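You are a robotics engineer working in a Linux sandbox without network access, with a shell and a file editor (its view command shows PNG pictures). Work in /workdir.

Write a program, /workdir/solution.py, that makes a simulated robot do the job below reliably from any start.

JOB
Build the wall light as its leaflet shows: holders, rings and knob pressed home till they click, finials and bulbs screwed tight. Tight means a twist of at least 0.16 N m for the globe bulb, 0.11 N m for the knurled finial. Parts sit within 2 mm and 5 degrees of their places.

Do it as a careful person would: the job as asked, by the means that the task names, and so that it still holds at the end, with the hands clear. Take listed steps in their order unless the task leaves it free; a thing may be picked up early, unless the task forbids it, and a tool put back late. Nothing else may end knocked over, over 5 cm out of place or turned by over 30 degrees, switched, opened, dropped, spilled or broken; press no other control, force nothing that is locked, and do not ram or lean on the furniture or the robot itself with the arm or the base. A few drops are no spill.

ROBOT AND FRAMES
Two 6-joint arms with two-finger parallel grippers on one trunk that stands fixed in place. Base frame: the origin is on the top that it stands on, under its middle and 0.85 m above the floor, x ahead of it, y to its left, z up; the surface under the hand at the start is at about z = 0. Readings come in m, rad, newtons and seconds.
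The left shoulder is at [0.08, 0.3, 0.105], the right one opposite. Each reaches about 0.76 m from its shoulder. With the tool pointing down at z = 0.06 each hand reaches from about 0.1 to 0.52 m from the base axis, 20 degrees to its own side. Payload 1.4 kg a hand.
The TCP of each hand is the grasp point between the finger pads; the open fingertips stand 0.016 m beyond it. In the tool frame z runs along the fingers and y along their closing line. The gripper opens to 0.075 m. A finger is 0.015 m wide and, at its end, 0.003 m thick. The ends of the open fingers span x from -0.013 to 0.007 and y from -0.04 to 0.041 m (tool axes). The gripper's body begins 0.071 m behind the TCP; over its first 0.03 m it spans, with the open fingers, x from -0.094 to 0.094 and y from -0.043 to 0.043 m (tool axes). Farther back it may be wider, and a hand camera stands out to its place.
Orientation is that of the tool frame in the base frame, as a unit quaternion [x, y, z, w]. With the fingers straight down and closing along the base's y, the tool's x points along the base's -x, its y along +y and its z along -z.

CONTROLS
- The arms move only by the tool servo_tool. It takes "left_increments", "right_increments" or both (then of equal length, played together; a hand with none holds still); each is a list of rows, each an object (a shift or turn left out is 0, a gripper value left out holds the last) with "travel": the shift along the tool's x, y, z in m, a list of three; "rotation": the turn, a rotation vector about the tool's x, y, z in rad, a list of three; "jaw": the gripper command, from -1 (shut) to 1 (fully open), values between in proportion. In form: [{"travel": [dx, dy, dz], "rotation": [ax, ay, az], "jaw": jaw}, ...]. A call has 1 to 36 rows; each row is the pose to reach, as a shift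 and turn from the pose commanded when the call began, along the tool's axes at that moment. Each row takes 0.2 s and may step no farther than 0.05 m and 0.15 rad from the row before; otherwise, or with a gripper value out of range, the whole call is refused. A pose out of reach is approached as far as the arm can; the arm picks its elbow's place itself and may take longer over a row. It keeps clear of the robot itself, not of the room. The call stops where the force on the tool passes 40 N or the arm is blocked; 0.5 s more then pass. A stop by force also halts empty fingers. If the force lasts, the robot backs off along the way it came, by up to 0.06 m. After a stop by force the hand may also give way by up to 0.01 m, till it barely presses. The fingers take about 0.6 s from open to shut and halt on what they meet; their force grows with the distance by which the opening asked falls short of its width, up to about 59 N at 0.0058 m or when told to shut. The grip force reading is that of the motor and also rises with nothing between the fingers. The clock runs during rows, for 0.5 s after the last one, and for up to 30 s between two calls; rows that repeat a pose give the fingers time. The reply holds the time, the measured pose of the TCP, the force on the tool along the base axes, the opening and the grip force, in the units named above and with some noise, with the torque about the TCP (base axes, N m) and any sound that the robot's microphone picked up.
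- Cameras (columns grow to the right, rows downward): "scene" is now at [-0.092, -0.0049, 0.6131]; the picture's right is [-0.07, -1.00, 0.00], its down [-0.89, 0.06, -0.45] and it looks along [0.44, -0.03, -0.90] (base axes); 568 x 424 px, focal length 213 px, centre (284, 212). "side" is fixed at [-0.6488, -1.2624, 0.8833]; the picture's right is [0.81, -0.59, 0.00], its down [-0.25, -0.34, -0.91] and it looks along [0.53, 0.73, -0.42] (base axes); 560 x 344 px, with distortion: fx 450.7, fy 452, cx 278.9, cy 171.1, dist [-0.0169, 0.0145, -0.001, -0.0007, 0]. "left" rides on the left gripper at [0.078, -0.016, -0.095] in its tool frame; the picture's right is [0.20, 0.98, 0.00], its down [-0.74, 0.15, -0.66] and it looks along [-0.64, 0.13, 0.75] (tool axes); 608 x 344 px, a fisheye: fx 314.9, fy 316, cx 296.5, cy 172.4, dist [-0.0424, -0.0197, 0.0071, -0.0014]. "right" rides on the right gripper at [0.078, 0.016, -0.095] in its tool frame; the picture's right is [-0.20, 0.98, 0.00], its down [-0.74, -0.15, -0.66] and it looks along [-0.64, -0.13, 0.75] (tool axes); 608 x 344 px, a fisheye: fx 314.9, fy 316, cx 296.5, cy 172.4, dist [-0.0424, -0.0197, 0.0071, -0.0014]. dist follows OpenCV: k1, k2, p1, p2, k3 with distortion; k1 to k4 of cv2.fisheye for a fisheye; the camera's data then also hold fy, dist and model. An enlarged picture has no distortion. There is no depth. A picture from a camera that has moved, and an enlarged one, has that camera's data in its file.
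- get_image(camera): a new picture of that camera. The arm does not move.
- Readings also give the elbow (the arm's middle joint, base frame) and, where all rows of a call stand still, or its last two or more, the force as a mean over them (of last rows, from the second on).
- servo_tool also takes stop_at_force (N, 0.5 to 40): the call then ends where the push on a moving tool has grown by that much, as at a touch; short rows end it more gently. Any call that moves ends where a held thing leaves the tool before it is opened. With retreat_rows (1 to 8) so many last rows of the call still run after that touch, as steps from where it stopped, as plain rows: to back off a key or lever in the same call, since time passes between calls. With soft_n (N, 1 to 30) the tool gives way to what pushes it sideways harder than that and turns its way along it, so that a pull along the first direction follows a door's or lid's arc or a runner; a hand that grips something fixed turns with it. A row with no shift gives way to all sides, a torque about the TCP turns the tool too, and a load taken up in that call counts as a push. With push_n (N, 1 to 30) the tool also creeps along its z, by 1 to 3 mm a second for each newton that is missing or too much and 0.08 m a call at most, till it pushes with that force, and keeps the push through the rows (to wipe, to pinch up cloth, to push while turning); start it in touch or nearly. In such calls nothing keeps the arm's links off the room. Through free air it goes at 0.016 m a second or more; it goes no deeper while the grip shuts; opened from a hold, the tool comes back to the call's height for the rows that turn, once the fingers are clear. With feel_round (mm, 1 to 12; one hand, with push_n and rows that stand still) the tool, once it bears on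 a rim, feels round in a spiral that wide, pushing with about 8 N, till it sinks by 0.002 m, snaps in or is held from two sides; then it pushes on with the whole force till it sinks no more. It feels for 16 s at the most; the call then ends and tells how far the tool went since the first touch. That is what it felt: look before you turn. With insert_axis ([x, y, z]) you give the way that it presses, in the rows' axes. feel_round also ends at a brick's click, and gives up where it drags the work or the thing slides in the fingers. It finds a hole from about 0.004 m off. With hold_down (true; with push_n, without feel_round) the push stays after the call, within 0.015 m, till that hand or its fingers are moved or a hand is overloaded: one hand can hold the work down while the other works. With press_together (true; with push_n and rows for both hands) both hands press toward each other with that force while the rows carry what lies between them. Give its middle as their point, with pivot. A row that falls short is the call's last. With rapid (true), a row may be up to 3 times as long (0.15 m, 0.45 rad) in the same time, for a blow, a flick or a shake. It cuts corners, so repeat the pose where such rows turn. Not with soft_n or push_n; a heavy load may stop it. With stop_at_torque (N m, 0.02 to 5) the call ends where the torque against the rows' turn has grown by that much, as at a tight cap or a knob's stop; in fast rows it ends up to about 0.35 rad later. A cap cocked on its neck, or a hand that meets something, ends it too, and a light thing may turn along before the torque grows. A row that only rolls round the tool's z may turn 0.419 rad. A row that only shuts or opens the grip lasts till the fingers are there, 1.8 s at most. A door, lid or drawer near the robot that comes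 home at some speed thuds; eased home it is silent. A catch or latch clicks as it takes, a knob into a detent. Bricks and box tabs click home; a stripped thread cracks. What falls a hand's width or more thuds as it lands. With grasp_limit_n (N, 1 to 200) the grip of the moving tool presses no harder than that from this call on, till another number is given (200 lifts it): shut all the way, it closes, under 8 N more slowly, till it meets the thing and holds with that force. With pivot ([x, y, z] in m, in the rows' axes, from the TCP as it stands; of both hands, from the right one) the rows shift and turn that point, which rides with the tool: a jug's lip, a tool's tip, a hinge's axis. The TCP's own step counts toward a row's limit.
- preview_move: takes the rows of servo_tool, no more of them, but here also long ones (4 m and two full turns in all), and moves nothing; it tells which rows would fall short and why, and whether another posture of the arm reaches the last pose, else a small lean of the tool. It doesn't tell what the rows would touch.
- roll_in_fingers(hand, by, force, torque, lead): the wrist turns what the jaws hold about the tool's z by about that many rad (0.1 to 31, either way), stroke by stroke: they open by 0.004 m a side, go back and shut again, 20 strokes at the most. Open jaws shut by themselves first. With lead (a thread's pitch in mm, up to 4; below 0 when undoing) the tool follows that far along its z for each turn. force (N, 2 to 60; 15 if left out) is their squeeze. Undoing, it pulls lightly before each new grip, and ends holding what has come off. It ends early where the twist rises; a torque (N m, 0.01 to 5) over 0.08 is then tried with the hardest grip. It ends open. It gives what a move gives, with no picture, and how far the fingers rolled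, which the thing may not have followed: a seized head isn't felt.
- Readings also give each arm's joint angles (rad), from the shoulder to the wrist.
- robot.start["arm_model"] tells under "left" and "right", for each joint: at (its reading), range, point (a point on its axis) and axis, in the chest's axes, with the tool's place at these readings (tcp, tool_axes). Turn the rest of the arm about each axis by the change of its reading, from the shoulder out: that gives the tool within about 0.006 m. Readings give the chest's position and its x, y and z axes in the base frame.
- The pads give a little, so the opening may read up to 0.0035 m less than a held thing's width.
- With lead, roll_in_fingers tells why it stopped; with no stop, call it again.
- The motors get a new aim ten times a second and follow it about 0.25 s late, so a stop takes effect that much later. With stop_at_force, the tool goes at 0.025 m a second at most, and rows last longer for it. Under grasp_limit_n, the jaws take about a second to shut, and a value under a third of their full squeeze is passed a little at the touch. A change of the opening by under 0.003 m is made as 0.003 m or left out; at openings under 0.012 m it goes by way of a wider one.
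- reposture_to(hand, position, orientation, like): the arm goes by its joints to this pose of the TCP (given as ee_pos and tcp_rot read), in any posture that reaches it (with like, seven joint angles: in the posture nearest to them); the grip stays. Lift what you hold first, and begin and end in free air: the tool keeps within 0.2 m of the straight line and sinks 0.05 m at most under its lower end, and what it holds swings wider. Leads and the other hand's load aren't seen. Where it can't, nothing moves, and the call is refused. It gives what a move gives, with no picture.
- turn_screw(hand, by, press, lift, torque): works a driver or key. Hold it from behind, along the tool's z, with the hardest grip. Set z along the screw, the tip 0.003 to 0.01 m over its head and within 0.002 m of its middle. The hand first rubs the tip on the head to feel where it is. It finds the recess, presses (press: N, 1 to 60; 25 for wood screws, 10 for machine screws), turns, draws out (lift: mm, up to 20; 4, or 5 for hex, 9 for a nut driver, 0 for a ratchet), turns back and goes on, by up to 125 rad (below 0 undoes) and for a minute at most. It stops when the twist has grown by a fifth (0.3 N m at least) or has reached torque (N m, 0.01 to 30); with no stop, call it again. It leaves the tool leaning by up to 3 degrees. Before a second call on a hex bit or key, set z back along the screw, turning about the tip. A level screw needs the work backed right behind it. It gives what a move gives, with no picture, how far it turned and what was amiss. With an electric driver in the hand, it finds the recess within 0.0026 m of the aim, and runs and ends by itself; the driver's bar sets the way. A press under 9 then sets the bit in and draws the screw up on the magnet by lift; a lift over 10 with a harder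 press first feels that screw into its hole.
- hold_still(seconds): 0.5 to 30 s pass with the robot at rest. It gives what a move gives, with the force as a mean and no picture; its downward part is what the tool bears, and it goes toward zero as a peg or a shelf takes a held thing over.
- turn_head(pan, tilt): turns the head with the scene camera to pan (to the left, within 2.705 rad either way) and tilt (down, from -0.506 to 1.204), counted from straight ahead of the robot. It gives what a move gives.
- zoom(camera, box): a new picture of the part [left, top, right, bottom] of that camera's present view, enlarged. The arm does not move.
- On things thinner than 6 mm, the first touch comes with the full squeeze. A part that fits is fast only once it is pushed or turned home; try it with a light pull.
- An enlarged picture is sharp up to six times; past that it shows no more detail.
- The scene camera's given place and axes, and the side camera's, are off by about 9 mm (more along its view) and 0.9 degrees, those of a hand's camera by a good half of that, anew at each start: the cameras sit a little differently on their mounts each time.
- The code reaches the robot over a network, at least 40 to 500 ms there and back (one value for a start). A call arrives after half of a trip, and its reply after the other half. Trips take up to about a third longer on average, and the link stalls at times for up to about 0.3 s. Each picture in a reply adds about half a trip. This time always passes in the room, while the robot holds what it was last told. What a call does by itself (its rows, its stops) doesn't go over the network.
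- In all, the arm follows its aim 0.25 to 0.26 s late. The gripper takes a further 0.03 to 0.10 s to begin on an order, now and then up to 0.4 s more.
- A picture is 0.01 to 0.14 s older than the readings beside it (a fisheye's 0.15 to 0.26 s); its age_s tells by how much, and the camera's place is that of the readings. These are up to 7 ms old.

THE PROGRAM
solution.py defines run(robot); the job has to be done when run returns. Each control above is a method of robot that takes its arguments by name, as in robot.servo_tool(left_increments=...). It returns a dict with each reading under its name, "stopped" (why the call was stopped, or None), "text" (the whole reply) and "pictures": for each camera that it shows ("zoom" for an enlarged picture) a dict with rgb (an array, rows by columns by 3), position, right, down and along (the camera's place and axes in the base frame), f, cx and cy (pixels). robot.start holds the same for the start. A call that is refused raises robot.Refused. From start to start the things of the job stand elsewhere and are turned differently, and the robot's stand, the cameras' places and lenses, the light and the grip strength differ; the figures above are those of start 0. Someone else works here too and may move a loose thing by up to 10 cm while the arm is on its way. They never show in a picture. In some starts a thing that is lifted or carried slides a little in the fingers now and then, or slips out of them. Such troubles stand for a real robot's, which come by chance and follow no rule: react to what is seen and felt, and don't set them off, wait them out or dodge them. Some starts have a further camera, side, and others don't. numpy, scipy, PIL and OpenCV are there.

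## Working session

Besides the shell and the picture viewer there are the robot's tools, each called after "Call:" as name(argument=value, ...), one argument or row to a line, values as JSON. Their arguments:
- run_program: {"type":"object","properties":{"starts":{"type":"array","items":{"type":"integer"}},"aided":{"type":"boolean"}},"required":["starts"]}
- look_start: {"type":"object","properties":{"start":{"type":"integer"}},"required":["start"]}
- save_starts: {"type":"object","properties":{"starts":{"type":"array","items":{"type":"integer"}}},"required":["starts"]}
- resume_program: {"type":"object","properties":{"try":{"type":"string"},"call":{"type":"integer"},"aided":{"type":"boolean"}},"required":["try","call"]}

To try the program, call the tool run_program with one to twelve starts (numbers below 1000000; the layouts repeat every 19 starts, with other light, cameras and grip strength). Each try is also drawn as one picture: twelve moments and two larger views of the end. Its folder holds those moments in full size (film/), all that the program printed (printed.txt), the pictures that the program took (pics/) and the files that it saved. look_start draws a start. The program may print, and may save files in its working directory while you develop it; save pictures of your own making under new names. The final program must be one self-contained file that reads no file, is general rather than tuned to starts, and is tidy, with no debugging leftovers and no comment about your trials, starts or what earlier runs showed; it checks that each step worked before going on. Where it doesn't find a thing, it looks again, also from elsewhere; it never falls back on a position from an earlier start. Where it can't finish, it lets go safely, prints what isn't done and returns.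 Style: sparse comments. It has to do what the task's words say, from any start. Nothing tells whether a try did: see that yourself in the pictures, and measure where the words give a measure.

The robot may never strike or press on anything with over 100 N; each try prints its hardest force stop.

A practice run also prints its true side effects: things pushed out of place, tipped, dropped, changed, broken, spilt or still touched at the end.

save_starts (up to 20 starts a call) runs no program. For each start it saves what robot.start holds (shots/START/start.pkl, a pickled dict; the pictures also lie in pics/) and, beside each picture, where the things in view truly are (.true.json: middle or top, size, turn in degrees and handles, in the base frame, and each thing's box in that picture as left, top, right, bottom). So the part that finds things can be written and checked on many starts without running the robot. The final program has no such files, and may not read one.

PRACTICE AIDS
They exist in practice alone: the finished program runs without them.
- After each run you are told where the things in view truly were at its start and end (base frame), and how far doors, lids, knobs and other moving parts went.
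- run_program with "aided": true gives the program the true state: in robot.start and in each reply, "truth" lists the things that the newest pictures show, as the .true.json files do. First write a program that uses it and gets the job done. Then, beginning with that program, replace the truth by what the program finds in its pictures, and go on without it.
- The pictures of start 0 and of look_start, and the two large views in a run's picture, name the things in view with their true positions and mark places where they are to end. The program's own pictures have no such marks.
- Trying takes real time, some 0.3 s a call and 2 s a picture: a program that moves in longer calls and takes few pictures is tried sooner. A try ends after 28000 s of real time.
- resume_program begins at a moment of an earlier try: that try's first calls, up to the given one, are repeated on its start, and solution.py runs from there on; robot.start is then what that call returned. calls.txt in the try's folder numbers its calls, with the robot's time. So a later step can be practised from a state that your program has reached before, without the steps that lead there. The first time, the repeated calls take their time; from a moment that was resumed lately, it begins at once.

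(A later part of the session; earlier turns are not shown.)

```bash
cd /workdir && sed -n 1,50p src/c_parts.py; cat src/d_arm.py
```

```text
# ------------------------------------------------------------------- parts

MM = 0.001
SEATS, STUDS, SHAFT = [(x, 0.013) for x in (-0.08, 0.0, 0.08)], [(x, 0.013) for x in (-0.04, 0.04)], (0.0, -0.033)
TRAY_FLOOR, SLAB_TOP, SEAT_FLOOR, SEAT_TOP, SHAFT_TOP = 0.005, 0.02, 0.0225, 0.032, 0.0345
BOX_TOP, PLATE_TOP, STUD_TOP, HOLDER_TOP = 0.041, 0.044, 0.053, 0.0728


def mm(*v):
    return np.array(v, float) * MM


def board_shape(covered=False):
    s = Shape().block(mm(-135, -50, 4), mm(135, 50, 18)).block(mm(-133, -48, 2), mm(133, 48, 20))
    for e in (-75, -45, -15, 15, 45, 75):
        out, up = 0.002 * math.cos(e * RAD), 0.002 * math.sin(e * RAD)
        s.oblong(0.133 + out, 0.048 + out, (0.018 if e > 0 else 0.004) + up, -GREEN, trim=0.006,
                 between=((e - 15) * RAD, (e + 15) * RAD))
    s.circle(0.0138, 0.0218, GREEN, SHAFT).oblong(0.116, 0.024, 0.0204, BLUE, 0.013)
    if covered:
        return s.block(mm(-116, -11, 0), mm(116, 37, 41))
    s.oblong(0.116, 0.024, BOX_TOP, BLUE, 0.013).oblong(0.113, 0.021, BOX_TOP, -BLUE, 0.013)
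    for y in (-9.5, 35.5):
        s.block(mm(-116, y - 1.5, 0), mm(116, y + 1.5, 41))
    for x in (-114.5, 114.5):
        s.block(mm(x - 1.5, -11, 0), mm(x + 1.5, 37, 41))
    for at in SEATS:
        s.circle(0.016, SEAT_TOP, -GREY, at).circle(0.0132, SEAT_TOP, GREY, at).tube(0.0132, 0.016, 0, SEAT_TOP, at)
        s.circle(0.0078, SEAT_FLOOR, WARM, at, 32).circle(0.0051, SEAT_FLOOR, -WARM, at, 24)
    return s


def finger_shape(gap):
    s = Shape()
    for k in (-1, 1):
        p = lambda x, y, z: (x * MM, k * (y * MM + gap / 2), z * MM)
        s.line(p(6, 2.94, 12.8), p(5.9, 7.63, -13.2), -k * EY, -GREY, 0.0011)
        s.line(p(5.9, 7.63, -13.2), p(5.9, 19.2, -40.8), -k * EY, -GREY, 0.0011)
        s.line(p(6, -0.28, 12.8), p(4.7, 2.16, -40.8), k * EY, -GREY, 0.0013, k * EY)
        s.line(p(5, -0.28, 13.8), p(-7.3, -0.41, 10.9), k * EY, -GREY, 0.0011, -k * EY)
        s.line(p(-7.3, -0.41, 10.9), p(-49.5, 2.42, -30.8), k * EY, -GREY, 0.002, -k * EY)
        s.line(p(6, 0.2, 13.8), p(6, 2.4, 13.8), -EZ, -GREY, 0.0003)
    return s


def finger_hulls(gap):
    """The corners of convex pieces that cover the fingers."""
    levels = [(15, -9, -1.2, 3.8), (-13, -33, -0.2, 8.6), (-60, -80, 1.5, 29)]


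# -------------------------------------------------------------------- arms

class Trouble(Exception):
    pass


def fisheye_pixel(lens, d):
    r = math.hypot(d[0], d[1]) + 1e-9
    a = math.atan2(r, d[2])
    a *= 1 + sum(k * a ** (2 * i + 2) for i, k in enumerate(lens['dist']))
    return vec(lens['f'] * a * d[0] / r + lens['cx'], lens['fy'] * a * d[1] / r + lens['cy'])


class Arm:
    """Moves one arm in true coordinates; its reading errors are learnt with its own camera."""
    PLAY = vec(2.6, 0.7, 0.5, 0.7, 0.8, 1.2) * 1e-3
    DRAG = vec(4, 6, 7.5, 5.5, 5, 5) * 1e-3
    STIFF = vec(80, 80, 80, 10, 10, 10)
    # joint offsets, sag per N m, the mount's twist and the camera's twist
    USUAL = np.r_[np.zeros(6), 0, 6e-4, 1.5e-3, 4.5e-3, 0.011, 0, 0, 0, -0.004, 0, -0.014, 0, np.zeros(6)]
    DOUBT = np.r_[0.012, 0.012, 0.016, 0.05, 0.035, 0.04, 1e-6, 4e-4, 1.5e-3, 2e-3, 3e-3, 1e-6,
                  0.015, 0.011, 0.005, 0.007, 0.009, 0.01, 0.004, 0.004, 0.006, 0.006, 0.006, 0.004]

    def __init__(self, robot, name):
        self.robot, self.name = robot, name
        self.chain = Chain(robot.start['arm_model'][name], vec(*robot.start['chest position']))
        self.lens = robot.start['pictures'][name]
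        self.body = Space([rod(0 * EZ, vec(*robot.start['pictures']['scene']['position']), 0.03), drum(np.eye(4), 0.06, 0, 0.04),
                           *(s for k in (1, -1) for s in mount_solids(shift(*self.chain.base[:2] * (1, k)), 0.007))])
        self.q, self.slack, self.bias = None, np.zeros(6), np.zeros(6)
        self.held, self.hold, self.gap, self.heard, self.refused = None, None, 0.075, '', []
        self.note(robot.start)
        self.command = self.chain.fk(self.q)
        self.plain_eye = inv(self.command) @ camera_pose(self.lens)
        self.forget()

    def forget(self):
        self.sights, self.cov, self.wood = [], np.diag(self.DOUBT ** 2), WOOD
        self.adopt(self.USUAL.copy())

    def adopt(self, x):
        self.x = x
        self.mount = pose(p=self.chain.base) @ twist(x[12:18]) @ pose(p=-self.chain.base)
        self.unmount, self.eye = inv(self.mount), twist(x[18:]) @ self.plain_eye
        self.foot = shift(*apply(self.mount, self.chain.base)[:2])

    def note(self, reply):
        get = lambda key: reply[f'{self.name}_{key}']
        q = self.chain.ik(pose(Rotation.from_quat(get('tcp_rot')).as_matrix(), get('ee_pos')))
        self.moved_to(vec(*get('joint angles'))[self.chain.used] if q is None else q)
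        self.reply, self.opening = reply, get('opening')
        self.force, self.torque = vec(*get('ft_force')), vec(*get('ft_torque'))

    def moved_to(self, q):
        if self.q is not None:
            self.slack = np.clip(self.slack + (q - self.q) / (self.PLAY + 0.001), -1, 1)
        self.q = q

    def bent(self, q, slack=0.0):
        return q + self.x[:6] + self.x[6:12] * self.chain.weight(q) - self.PLAY * slack

    def pose_at(self, q, slack=0.0):
        return self.mount @ self.chain.fk(self.bent(q, slack))

    @property
    def tool(self):
        return self.pose_at(self.q, self.slack)

    def solve(self, T, margin=0.03):
        """The joint readings at which the tool is truly at T, or None."""
        q = self.chain.ik(self.unmount @ T)
        if q is None or self.chain.margin(q - self.x[:6]) < margin - 0.02:
            return None
        q = q - self.x[:6]
        q = q - self.x[6:12] * self.chain.weight(q)
        return q if self.chain.margin(q) >= margin else None

    def sensitivity(self, q, slack=0.0):
        """The camera's pose and its twist, about the origin, for each number of the model."""
        points, axes, T = self.chain.axes(self.bent(q, slack))
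        joints = adjoint(self.mount) @ np.c_[np.cross(points, axes), axes].T
        T = self.mount @ T
        return T @ self.eye, np.c_[joints, joints * self.chain.weight(q),
                                   adjoint(self.mount @ pose(p=self.chain.base)), adjoint(T)]

    def learn(self, fit, T=None):
        """Refits the model with one more sight of a thing at T, or of the fingers."""
        floor = vec(4, 4, 4, 30, 20, 15) * 1e-4 if T is not None else vec(4, 2, 5, 20, 20, 20) * 1e-4
        weight = np.linalg.inv(4 * np.linalg.inv(fit.info + np.eye(6)) + np.diag(floor ** 2))
        self.sights.append((fit.view.q, fit.view.slack, fit.C, T, weight))
        for _ in range(3):
            H, b = np.diag(self.DOUBT ** -2.0), (self.USUAL - self.x) / self.DOUBT ** 2
            for q, slack, C, T, weight in self.sights:
                if T is None:
                    error, A = untwist(self.eye @ C), np.eye(6, 24, 18)
                else:
                    camera, A = self.sensitivity(q, slack)
                    error, A = untwist(inv(T) @ camera @ C), adjoint(inv(T)) @ A
                H, b = H + A.T @ weight @ A, b - A.T @ weight @ error
            self.cov = np.linalg.inv(H)
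            self.adopt(self.x + self.cov @ b)

    def look(self, point, radius):
        """An enlarged picture of the ball round point, with the fingers masked."""
        d = apply(inv(self.tool @ self.eye), point)
        centre = np.clip(fisheye_pixel(self.lens, d), (12, 4), (596, 340))
        half = min(max(self.lens['f'] * math.atan(radius / norm(d)), 50), 210)
        size = np.minimum((half, 0.6 * half), np.minimum(centre, vec(608, 344) - centre))
        box = [int(round(v)) for v in np.r_[centre - size, centre + size]]
        view = View(self.robot.zoom(camera=self.name, box=box)['pictures']['zoom'])
        q = self.chain.ik(view.told @ inv(self.plain_eye))
        if q is not None:
            self.moved_to(q)
        view.q, view.slack, view.wood = self.q, self.slack, self.wood
        view.T, A = self.sensitivity(self.q, self.slack)
        repeat = adjoint(self.tool) * vec(4, 4, 4, 15, 15, 15) * 1e-4
        view.cov = A @ self.cov @ A.T + repeat @ repeat.T
        for corners in finger_hulls(self.opening):
            view.block(apply(view.T @ inv(self.eye), corners))
        return view

    @property
    def empty(self):
        return self.opening < self.held.kind.width - 0.007

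    def load(self):
        """Points of what the fingers hold, in the tool's frame, as balls of no size."""
        if self.held:
            return np.c_[apply(self.hold, self.held.kind.rim), np.zeros(len(self.held.kind.rim))]

    def rows(self, poses, **jaw):
        moves = [untwist(inv(self.command) @ T).round(7).tolist() for T in poses]
        return {self.name + '_increments': [dict(travel=v[:3], rotation=v[3:], **jaw) for v in moves]}

    def allows(self, path):
        """Would the robot's own guard let the arm run through these joint waypoints?"""
        poses = self.spaced([q + self.bias for q in path], 0.04)
        try:
            return 'would meet' not in self.robot.preview_move(**self.rows(poses[::-1 - len(poses) // 36][::-1]))['text']
        except self.robot.Refused:
            return True

    def play(self, poses, gap=None, **options):
        """Plays commanded poses, given as the arm reads them; tells why it stopped, if it did."""
        if gap is not None:
            self.gap = min(max(gap, 0.0), 0.075)
        for first in range(0, len(poses), 36):
            batch, jaw = poses[first:first + 36], {} if gap is None else {'jaw': self.gap / 0.0375 - 1}
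            reply = self.robot.servo_tool(**self.rows(batch, **jaw), **options)
            self.command = batch[-1]
            self.note(reply)
            self.heard += reply['text'].lower()
            stopped = reply['stopped'] or ('out of reach' if 'out of reach' in reply['text'] else None)
            if stopped:
                self.relax()
                return stopped
        return None

    def relax(self):
        """Commands the pose that the arm is in."""
        self.command = self.chain.fk(self.q + self.bias)
        try:
            self.note(self.robot.reposture_to(hand=self.name, position=self.command[:3, 3].tolist(), orientation=Rotation
                                              .from_matrix(self.command[:3, :3]).as_quat().tolist()))
        except self.robot.Refused:
            pass

    def spaced(self, path, pace, turn=0.14):
        """Rows along joint waypoints, easing in and out."""
        path = [self.chain.ik(self.command)] + list(path)
        fine = np.array([path[0]] + [a + (b - a) * s for a, b in zip(path, path[1:])
                                     for s in np.linspace(0, 1, 2 + int(abs(b - a).max() / 0.02))[1:]])
        poses = [self.chain.fk(q) for q in fine]
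        steps = [max(norm(B[:3, 3] - A[:3, 3]) / pace, norm(rot_of(A, B)) / turn) for A, B in zip(poses, poses[1:])]
        done = np.r_[0, np.cumsum(steps)] + 1e-9 * np.arange(len(poses))
        widths = [0.5] + [1] * math.ceil(done[-1] - 1.4) + [0.6, 0.3] if done[-1] > 1.4 else [1] * math.ceil(done[-1])
        marks = np.cumsum(widths) / sum(widths) * done[-1]
        return [self.chain.fk([np.interp(m, done, column) for column in fine.T]) for m in marks]

    def follow(self, path, rest=1, **options):
        """Runs through joint waypoints, leading the last one by the joints' drag."""
        last = path[-1] - ([self.q] + path)[-2]
        way = np.where(abs(last) > 0.03, np.sign(last), 0)
        self.slack = np.where(way, way, self.slack)
        rows = self.spaced(path[:-1] + [path[-1] + self.bias + self.DRAG * way], 0.04)
        stopped = self.play(rows + rows[-1:] * rest, **options)
        return stopped or self.arrived(path[-1], way, 0.7)

    def arrived(self, goal, way, gain):
        """Learns the sag from a move through free air, unless something has held the arm back."""
        if abs(goal - self.q).max() > 0.06:
            self.relax()
            return 'held back'
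        self.bias = (self.bias + gain * abs(way) * (goal - self.q)).clip(-0.04, 0.04)
        return None

    def glide(self, *poses, pace=0.012, turn=0.14, push=0.0, free=True, rest=1, **options):
        """Moves in straight lines through true poses, leading each joint by its drag; push presses down at the end."""
        start, at, path, way = self.tool, self.q, [], np.zeros(6)
        for goal in poses:
            count = 1 + int(max(norm(goal[:3, 3] - start[:3, 3]) / 0.008, norm(rot_of(start, goal)) / 0.06))
            for k in range(count):
                want = self.solve(blend(start, goal, (k + 1) / count), 0.0)
                if want is None:
                    return 'out of reach'
                want = want + self.PLAY * self.slack
                want = want + self.PLAY * (np.clip(self.slack + (want - self.q) / 0.001, -1, 1) - self.slack)
                way = np.where(abs(want - at) > 0.0008, np.sign(want - at), 0)
                path.append(want + self.bias + self.DRAG * way)
                at = np.where(way, want, at)
            start = goal
        if push:
            path.append(path[-1] + self.pressing(want, push))
        rows = self.spaced(path, pace, turn)
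        stopped = self.play(rows + rows[-1:] * rest, **options)
        return stopped or (self.arrived(want, way, 0.6) if free else None)

    def pressing(self, q, force):
        """How far beyond q the joints are to be commanded to press down with this force."""
        return -force * self.chain.jacobian(q)[2] / self.STIFF

    def settle(self, T, tolerance, point=0 * EZ, tries=4):
        """Brings a point of the tool to within tolerance, sideways, of where it is at T."""
        for _ in range(tries):
            off = apply(self.tool, point) - apply(T, point)
            if norm(off[:2]) < tolerance and abs(off[2]) < 0.0015 and norm(rot_of(self.tool, T)) < 0.008:
                break
            self.glide(T, rest=0)

    def grip(self, squeeze):
        self.play([self.command] * 2, 0.0, grasp_limit_n=squeeze)

    def open(self, gap):
        if abs(gap - self.gap) > 0.002:
            self.play([self.command], gap)
```

```bash
cd /workdir && cat src/e_space.py src/f_bench.py
```

```text
# --------------------------------------------------------------- clearance

def solid(T, half, round_xy=0.0, round_all=0.0, weight=1.0, wall=2.0):
    """A rounded box or tube; the gap to it counts weight times, so that floors may be neared."""
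    return np.r_[T[:3, :3].ravel(), T[:3, 3], half, round_xy, round_all, weight, wall / 2]


def slab(T, low, high, weight=1.0):
    return solid(T @ pose(p=(vec(*low) + high) / 2), (vec(*high) - low) / 2, weight=weight)


def drum(T, r, low, high, weight=1.0, wall=2.0):
    return solid(T @ shift(z=(low + high) / 2), (0, 0, (high - low) / 2), r, 0, weight, wall)


def rod(a, b, r):
    return solid(along_axis(b - a + 1e-9, (a + b) / 2), (0, 0, norm(b - a) / 2), 0, r)


def finger_points():
    points = []
    for z in (15.5, 12, 8, 3, -4, -13, -22, -33, -46, -60):
        back = np.interp(z, (-60, -45, 15.5), (-94, -62, -10))
        thick = np.interp(z, (-60, -41, -13, 13), (27, 19.5, 7.8, 3.2))
        for x in np.linspace(back, 6.5, 4 + int((6.5 - back) / 20)):
            points += [(x, y, z, np.interp(z, (-60, -13, 8), (8, 2.5, 0))) for y in (0, thick)]
    return mm(*points)


FINGER = finger_points()
HAND = mm(*[(x, y, -86, 15) for x in (-80, -56, -32, -8) for y in (-29, 0, 29)],
          *[(-44, 0, z, 36) for z in (-122, -150, -178)], *[(x, 0, -122 + 0.1 * x, 15) for x in (5, 25, 45, 65)],
          (88, -14, -112, 19), (88, 14, -112, 19))


class Space:
    """Solids to keep clear of."""
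    FAR = 0.04

    def __init__(self, solids):
        s = np.array(solids, np.float32)
        self.turn, self.centre, self.half = s[:, :9].reshape(-1, 3, 3), s[:, 9:12], s[:, 12:15]
        self.round_xy, self.round_all, self.weight, self.wall = s[:, 15:].T
        size = self.half + self.round_all[:, None] + np.outer(self.round_xy, (1, 1, 0))
        size = (abs(self.turn) @ size[..., None])[..., 0] + self.FAR
        self.low, self.high = self.centre - size, self.centre + size

    def gap(self, balls):
        """The least gap to any of these balls (x, y, z, radius), up to FAR."""
        p, r = balls[:, :3].astype(np.float32), balls[:, 3:].astype(np.float32)
        near = np.flatnonzero(((p + r).max(0) > self.low).all(1) & ((p - r).min(0) < self.high).all(1))
        if not len(near):
            return self.FAR
        d = abs((p - self.centre[near, None]) @ self.turn[near]) - self.half[near, None]
        x, y, z = d[..., 0], d[..., 1], d[..., 2]
        flat = np.hypot(np.maximum(x, 0), np.maximum(y, 0)) + np.minimum(np.maximum(x, y), 0) - self.round_xy[near, None]
        flat = abs(flat + self.wall[near, None]) - self.wall[near, None]
        d = np.hypot(np.maximum(flat, 0), np.maximum(z, 0)) + np.minimum(np.maximum(flat, z), 0) - r.T
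        return min(self.FAR, float(((d.min(1) - self.round_all[near]) * self.weight[near]).min()))

    def hand_gap(self, arm, q, opening, load=None, T=None):
        """The gap round the arm at q, where its tool is at T, with load's balls (in the tool's frame) in its fingers."""
        frames = _, elbow, wrist, _, told = arm.chain.frames(q)
        T = arm.pose_at(q) if T is None else T
        fore = apply(T @ inv(told), wrist + np.outer((0, 0.3, 0.6), elbow - wrist))
        balls = hand_balls(T, opening, load)
        return min(guard_gap(arm, frames, opening), self.gap(balls[len(HAND):]),
                   self.gap(np.concatenate([balls[:len(HAND)], np.column_stack([fore, (0.04,) * 3])])))


def hand_balls(T, opening, load=None):
    tips = FINGER + (0, opening / 2, 0, 0)
    balls = np.concatenate([HAND, tips, tips * (1, -1, 1, 1)] + ([] if load is None else [load]))
    balls[:, :3] = apply(T, balls[:, :3])
    return balls


def mount_solids(foot, more=0.0, weight=1.0):
    return [drum(foot, 0.044 + more, 0, 0.14 + more, weight)] + [
        slab(foot, mm(-28, -y, 0) - (more, 2 * more, 0), mm(28, y, z) + more * vec(1, 2, 1), weight)
        for y, z in ((110, 12), (94, 34), (78, 56), (62, 78))]


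def guard_gap(arm, frames, opening):
    """Roughly the room left till the robot's own guard, which goes by the readings, stops the hand."""
    shoulder, elbow, _, _, T = frames
    x, y, _ = T[:3, 3] - 0.07 * T[:3, 2]
    if math.hypot(x - arm.chain.base[0], abs(y) - abs(arm.chain.base[1])) > 0.26 and math.hypot(x, y) > 0.22:
        return Space.FAR
    balls, upper = hand_balls(T, opening), elbow - shoulder
    d = balls[:, :3] - shoulder
    d -= np.outer(np.clip(d @ upper / (upper @ upper), 0, 1), upper)
    gap = min((np.linalg.norm(d, axis=1) - balls[:, 3]).min() - 0.03, arm.body.gap(balls))
    return Space.FAR if gap > 0.035 else 0.6 * (gap + 0.012)


def arm_solids(arm):
    shoulder, elbow, wrist, centre, T = arm.chain.frames(arm.q + arm.x[:6])
    p, T = apply(arm.mount, [shoulder, elbow, wrist, centre]), arm.mount @ T
    return [rod(a, b, 0.045) for a, b in zip(p, p[1:])] + [
        slab(T, mm(-94, -62, -170), mm(8, 62, -45)), slab(T, mm(-62, -58, -45), mm(8, 58, 16)),
        slab(T, mm(0, -35, -135), mm(107, 35, -93))]


def tucked(waist):
    return vec(waist, -0.1, 1.55, 1.3, math.pi / 2, 0)


def route(arm, space, goal, opening, load=None, margin=0.02):
    """Joint waypoints from where the arm is to goal, or None."""
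    start, levers = arm.q, vec(0.4, 0.45, 0.35, 0.24, 0.2, 0.12)
    length = lambda a, b: norm((a - b) * levers)
    ends = [(q, min(margin, space.hand_gap(arm, q, opening, load)) - 0.001) for q in (start, goal)]
    known = {}

    def clear(a, b):
        key = a.tobytes(), b.tobytes()
        if key not in known:
            steps = np.linspace(0, 1, 2 + int(length(a, b) / 0.008))
            known[key] = all(
                space.hand_gap(arm, q, opening, load) >= min(margin, *(g + 0.2 * length(q, e) for e, g in ends))
                for q in (a + s * (b - a) for s in np.r_[steps[::7], steps]))
        return known[key]

    def exits(q):
        T = arm.pose_at(q)
        lifts = [arm.solve(S, -0.3) for h in (0.03, 0.07) for S in (shift(z=h) @ T, T @ shift(z=-h))]
        lifts = [np.clip(v, arm.chain.low + 0.03, arm.chain.high - 0.03) for v in lifts if v is not None]
        raised = [q - vec(0, a, b, 0, 0, 0) for a, b in ((0.12, 0), (0.28, 0), (0, 0.2), (0.15, 0.3))]
        return [q] + [v for v in lifts + raised + [tucked(q[0])] if arm.chain.margin(v) > 0.02]

    rng = np.random.default_rng(0)
    outs, ins = exits(start), exits(goal)
    middles = [tucked((start[0] + goal[0]) / 2) + rng.normal(size=6) * (0.3, 0.3, 0.3, 0.3, 0.4, 0.7) for _ in range(8)]
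    paths = [[start, a, b, goal] for a in outs for b in ins]
    detours = [[start, a, m, b, goal] for m in middles if arm.chain.margin(m) > 0.05 for a in outs for b in ins]
    for group in (paths, detours):
        for path in sorted(group, key=lambda p: sum(length(a, b) + 0.01 * (a is not b) for a, b in zip(p, p[1:]))):
            if all(a is b or clear(a, b) for a, b in zip(path, path[1:])):
                return [b for a, b in zip(path, path[1:]) if a is not b]
    return None


# ------------------------------------------------------------------- bench

def levelled(T, z=0.0):
    return shift(T[0, 3], T[1, 3], z) @ spin(math.atan2(T[1, 0], T[0, 0]))


def within(T, half, xy):
    return (abs((np.asarray(xy) - T[:2, 3]) @ T[:2, :2]) < half).all(-1)


class Thing:
    """A part; place is its pose on the board once it is fitted."""

    def __init__(self, fit):
        self.kind, self.place, self.sure, self.strikes, self.turned = fit.kind, None, False, 0, 0.0
        self.seen(fit)

    def seen(self, fit):
        self.T, self.score, self.askew, self.sharpness = fit.T, fit.score, fit.askew, fit.view.f / norm(fit.C[:3, 3])
        self.sure = self.sure or fit.sure

    @property
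    def fitted(self):
        return self.place is not None

    @property
    def likely(self):
        return self.score > 0.5 and self.strikes < 4

    @property
    def centre(self):
        return self.kind.centre(self.T)

    @property
    def upright(self):
        return self.T[2, 2] > 0.9

    def solids(self):
        if self.kind is PLATE:
            return [slab(self.T, mm(-120, -28, 0), mm(120, 28, 16), 2)]
        if self.kind is BULB:
            return [drum(self.T, 0.01, 0, 0.03), solid(self.T @ shift(z=0.05), (0, 0, 0), 0, 0.024)]
        return [drum(self.T, *d, wall=0.003 if self.kind is SHADE else 2.0) for d in self.kind.drums]


class Bench:
    """What is known of the bench: the board, the trays and the parts, in the frame that the board anchors."""

    def __init__(self, robot, arms):
        self.robot, self.arms = robot, arms
        self.lens = robot.start['pictures']['scene']
        self.fix, self.wood, self.cov = np.eye(4), WOOD, np.zeros((6, 6))
        self.board, self.trays, self.things, self.surveyed = None, [], [], False

    def look(self, point=None, radius=0.0):
        """A picture from the head, enlarged round point."""
        if point is None:
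            view = View(self.robot.get_image(camera='scene')['pictures']['scene'])
        else:
            d = apply(inv(self.fix @ camera_pose(self.lens)), point)
            centre = np.clip(self.lens['f'] * d[:2] / d[2] + (self.lens['cx'], self.lens['cy']), 30, (538, 394))
            size = np.minimum(self.lens['f'] * radius / d[2] * vec(1.34, 1), np.minimum(centre, vec(568, 424) - centre))
            box = [int(round(v)) for v in np.r_[centre - size, centre + size]]
            view = View(self.robot.zoom(camera='scene', box=box)['pictures']['zoom'])
        view.T, view.cov, view.wood = self.fix @ view.told, self.cov, self.wood
        self.mask(view)
        return view

    def mask(self, view, own=None):
        """Blocks out the robot."""
        view.block([0 * EZ], 0.066)
        for arm in self.arms:
            shoulder, elbow, wrist, centre, T = arm.chain.frames(arm.q + arm.x[:6])
            links, T = apply(arm.mount, [arm.chain.base - 0.08 * EZ, shoulder, elbow, wrist, centre]), arm.mount @ T
            view.block(apply(arm.foot, mm(*[(x, s * y, z) for x in (-38, 38) for s in (-1, 1) for y, z in ((116, 0), (45, 80))])))
            for k, radius in enumerate((0.045, 0.038, 0.05, 0.045)[:2 if arm is own else 4]):
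                view.block(links[k:k + 2], radius + 0.004)
            if arm is not own:
                view.block(apply(T, np.r_[HAND[:, :3], mm((0, 45, 10), (0, -45, 10))]), 0.028)

    def find_board(self):
        """Finds the board from the head, and corrects that camera's pose by it."""
        wide = self.look()
        colour = wide.wood_colour()
        self.wood = wide.wood = self.wood if colour is None else colour
        seen, fits = [], []
        for T in board_guesses(wide):
            if all(norm(T[:3, 3] - p) > 0.06 for p in seen):
                seen.append(T[:3, 3])
                view = self.look(T[:3, 3], 0.17)
                spread = np.diag((0.012, 0.012, 0.008, 0.02, 0.02, 0.06))
                fits += filter(None, [find(view, BOARD, G, spread, tries=8000) for G in (T, T @ shift(y=0.026) @ spin(math.pi))])
                if any(f.quality > 0.6 for f in fits):
                    break
        fit = max(fits, key=lambda f: f.quality, default=None)
        if not fit or fit.quality < 0.45:
            return False
        doubt = adjoint(fit.view.T) * vec(0.005, 0.005, 0.008, 0.008, 0.008, 0.008)
        prior, A = doubt @ doubt.T, adjoint(inv(fit.T))[2:5]
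        noise = 4 * np.linalg.inv(fit.info + np.eye(6))[2:5, 2:5] + np.diag(vec(1, 4, 2) ** 2) * 1e-6
        gain = prior @ A.T @ np.linalg.inv(A @ prior @ A.T + noise)
        step = twist(-gain @ untwist(inv(levelled(fit.T)) @ fit.T)[2:5])
        self.fix, self.board = step @ self.fix, levelled(step @ fit.T)
        doubt = adjoint(self.board) * vec(0.001, 0.001, 0.0015, 0.004, 0.004, 0.002)
        self.cov = doubt @ doubt.T
        wide.T = self.fix @ wide.told
        self.find_trays(wide)
        return True

    def find_trays(self, wide):
        self.trays = []
        for side, (half, posts) in zip((1, -1), TRAYS):
            T = tray_guess(wide, half, lambda xy: side * (xy[..., 1] - self.board[1, 3]) > 0.1)
            fit = find(self.look(T[:3, 3], 0.16), tray_shape(half), T, np.diag((0.008, 0.008, 1e-4, 1e-4, 1e-4, 0.04)))
            self.trays.append((levelled(fit.T) if fit and fit.quality > 0.25 else T, half, posts))
        self.back = max(T[0, 3] + half[0] for T, half, _ in self.trays)
        self.ends = self.trays[1][0][1, 3] - self.trays[1][1][1], self.trays[0][0][1, 3] + self.trays[0][1][1]

    def track_board(self):
        """Finds the board anew from the head; gives how far it has been moved, or None."""
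        view, shape, steps = self.look(self.board[:3, 3], 0.24), self.assembly(), np.arange(-2, 3) * 0.045
        fit = find(view, shape, self.board, np.diag(vec(1, 1, 1, 2, 2, 4) * 1e-3))
        if not fit or fit.quality < 0.55:
            fits = [find(view, shape, shift(x, y) @ self.board, np.diag(vec(18, 18, 1, 2, 2, 150) * 1e-3), tries=8000)
                    for x in steps for y in steps]
            fit = max(filter(None, [fit, *fits]), key=lambda f: f.quality, default=None)
        log('track', fit and round(fit.quality, 2), fit and untwist(inv(self.board) @ fit.T) * 1e3)
        if not fit or fit.quality < 0.3:
            return None
        moved = norm(untwist(inv(self.board) @ levelled(fit.T)) * (1, 1, 0, 0, 0, 0.1))
        if moved > 0.004:
            self.move_board(levelled(fit.T))
        return moved

    @property
    def covered(self):
        return any(t.fitted and t.kind is PLATE for t in self.things)

    def floor(self, xy):
        if within(self.board @ shift(*SEATS[1]), (0.116, 0.024), xy):
            return PLATE_TOP if self.covered else SEAT_TOP
        if within(self.board, (0.135, 0.05), xy):
            return SLAB_TOP
        return TRAY_FLOOR if any(within(T, half, xy) for T, half, _ in self.trays) else 0.0

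    def open_ground(self, xy):
        """Where loose parts may lie."""
        x, y = xy[..., 0], xy[..., 1]
        return ((x > -0.01) & (x < self.back + np.where(abs(y - self.board[1, 3]) < 0.17, 0.025, 0.005))
                & (y > self.ends[0] - np.where(x < 0.18, 0.06, 0.005)) & (y < self.ends[1] + np.where(x < 0.25, 0.06, 0.02))
                & ~within(self.board, (0.135, 0.05), xy) & ~sum(within(arm.foot, (0.045, 0.105), xy) for arm in self.arms).astype(bool))

    def move_board(self, T):
        self.board = T
        for thing in self.things:
            if thing.fitted:
                thing.T = T @ thing.place

    def assembly(self):
        """The board's shape with what is fitted to it."""
        fitted = [t for t in self.things if t.fitted]
        shape = board_shape(self.covered)
        for thing in fitted:
            shaded = thing.kind is ROSETTE and any(t.kind is SHADE and t.place[0, 3] == thing.place[0, 3] for t in fitted)
            shape.add(thing.kind.outside, *thing.place[:3, 3], edges=not shaded)
        return shape

    def loose(self, kind=None):
        return [t for t in self.things if not t.fitted and kind in (None, t.kind)]

    def missing(self, least=0.5):
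        known = [t.kind for t in self.things if t.fitted or (t.likely and t.score > least)]
        return [k for k in (PLATE, *ROUND_KINDS) if known.count(k) < k.count]

    def take_in(self, view, kinds):
        """Adds the parts that a view shows on open ground."""
        found = []
        if PLATE in kinds:
            fits = [rest_fit(view, PLATE, shift(z=self.floor(T[:2, 3])) @ T, 0.008, 2000)
                    for T in plate_guesses(view, self.open_ground)]
            fits = [f for f in fits if f and f.score > 0.45 and not within(self.board, (0.13, 0.045), apply(f.T, PLATE.rim)[:, :2]).any()]
            found += sorted(fits, key=lambda f: -f.score)[:1]
        for kind in (k for k in ROUND_KINDS if k in kinds):
            taken = [(t.kind, t.T) for t in self.things if t.fitted or (t.kind not in kinds and t.score > 0.55)]
            taken += [(f.kind, f.T) for f in found if f.score > 0.65 or f.kind is PLATE]
            found += spot(view, kind, self.floor, self.open_ground, taken)
        self.enlist(found)

    def take_in_fallen(self, view, lost):
        """Adds what looks like a part that has fallen: it may lie askew, and on the board."""
        kind, among = lost.kind, [(self.assembly(), self.board)]
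        view = view.without(*among[0])
        if kind is PLATE:
            found = [rest_fit(view, kind, levelled(lost.T, z), 0.02, 20000, among) for z in (0.01, 0.03, 0.05, 0.07)]
        else:
            taken = [(t.kind, t.T) for t in self.things if (t.kind.tint == kind.tint if t.fitted else t.likely)]
            allowed = lambda xy: self.open_ground(xy) | within(self.board, (0.135, 0.05), xy)
            found = spot(view, kind, self.floor, allowed, taken, 10, among)
        log('fallen', *('%.2f %s %s;' % (f.score, (kind.centre(f.T) * 1e3).round(), f.T[:3, 2]) for f in found if f))
        self.enlist(f for f in found if f and f.score > 0.55)

    def enlist(self, fits):
        """Of two parts that claim one place, the better or closer seen stays."""
        news = sorted(map(Thing, fits), key=lambda t: t.score)
        holes = [apply(T, (x, y, 0)) for T, _, posts in self.trays for x, y, r, _ in posts if r > 0.01]
        holes += [apply(t.T, (x, 0, 0)) for t in self.loose() + news if t.kind is PLATE for x, _ in SEATS]
        false = lambda t: t.kind.tint == 'black' and any(norm((t.centre - p)[:2]) < 0.015 for p in holes)
        self.things = [t for t in self.things if t.fitted or not false(t)]
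        for new in itertools.filterfalse(false, news):
            rivals = [t for t in self.loose() if self.clash(t, new)]
            if (all(new.score + 0.15 * math.log(new.sharpness / t.sharpness) > t.score for t in rivals)
                    and all(norm(t.centre - new.centre) > 0.012 for t in self.things if t.fitted and t.kind is new.kind)):
                self.things = [t for t in self.things if t not in rivals] + [new]
        self.keep_best(spare=1)

    def keep_best(self, spare):
        for kind in (PLATE, *ROUND_KINDS):
            ranked = sorted((t for t in self.things if t.kind is kind), key=lambda t: -t.score * t.likely - t.fitted)
            self.things = [t for t in self.things if t not in ranked[kind.count + spare:]]

    @staticmethod
    def clash(a, b):
        if PLATE in (a.kind, b.kind):
            plate, other = (a, b) if a.kind is PLATE else (b, a)
            return bool(within(plate.T, (0.12, 0.028), other.centre[:2]))
        return norm((a.centre - b.centre)[:2]) < (1.3 if a.kind is b.kind is BULB else 0.8) * (
            a.kind.radius + b.kind.radius) / (1 + (a.kind is b.kind is BULB) / 2)

    def furniture(self):
        """What stands on the bench besides the parts. Appliances stand behind the trays, and other things beside them."""
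        world = np.eye(4)
        solids = [rod(0 * EZ, vec(*self.lens['position']), 0.04), drum(world, 0.06, 0, 0.04),
                  slab(world, (0.64, -1, 0), (1, 1, 0.8)), *(s for arm in self.arms for s in mount_solids(arm.foot, 0, 2))]
        if self.board is None:
            return solids + [slab(world, (0.45, -1, 0), (1, 1, 0.2))]
        low, high = self.ends
        solids += [slab(world, (self.back + 0.025, -1, 0), (1, 1, 0.045)),
                   slab(world, (self.back + 0.025, -1, 0), (1, self.trays[0][0][1, 3] - 0.17, 0.1)),
                   slab(world, (self.back + 0.06, -1, 0), (1, 1, 0.1)),
                   slab(world, (self.back + 0.01, -1, 0), (1, low + 0.03, 0.25)),
                   slab(world, (self.back + 0.01, high + 0.03, 0), (1, 1, 0.25)),
                   slab(world, (0.2, -1, 0), (1, low - 0.004, 0.025)), slab(world, (0.2, high + 0.03, 0), (1, 1, 0.03)),
                   slab(world, (-1, high + 0.09, 0), (1, 1, 0.04)),
                   slab(self.board, mm(-135, -50, 0), mm(135, 50, 20), 2),
                   solid(self.board @ shift(*SEATS[1], BOX_TOP / 2), (0.116, 0.024, BOX_TOP / 2), weight=2, wall=0.003),
                   drum(self.board @ shift(*SHAFT), 0.003, 0, SHAFT_TOP)]
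        solids += [drum(self.board @ shift(*at), 0.016, 0, SEAT_TOP, 2) for at in SEATS]
        solids += [drum(self.board @ shift(*at), 0.003, 0, STUD_TOP) for at in STUDS]
        return solids + [drum(T @ shift(x, y), r, 0, TRAY_FLOOR + h, 2) for T, _, posts in self.trays for x, y, r, h in posts]

    def space(self, arm, without=(), others=True):
        """What this arm has to keep clear of; till the parts are known, that is all that is low."""
        solids = [slab(np.eye(4), (-1, -1, -0.1), (1, 1, 0.0 if self.surveyed else 0.085), 4 if self.surveyed else 1)]
        solids += [s for other in self.arms if others and other is not arm for s in arm_solids(other)]
        for T, (a, b), _ in self.trays:
            solids.append(slab(T, (-a, -b, 0), (a, b, TRAY_FLOOR), 4))
            solids += [slab(T @ spin(k * math.pi / 2), (w - 0.004, -d, 0), (w + 0.001, d, 0.012), 3)
                       for k, (w, d) in enumerate(((a, b), (b, a)) * 2)]
        return Space(solids + self.furniture() + [s for t in self.things if t not in without for s in t.solids()])
```

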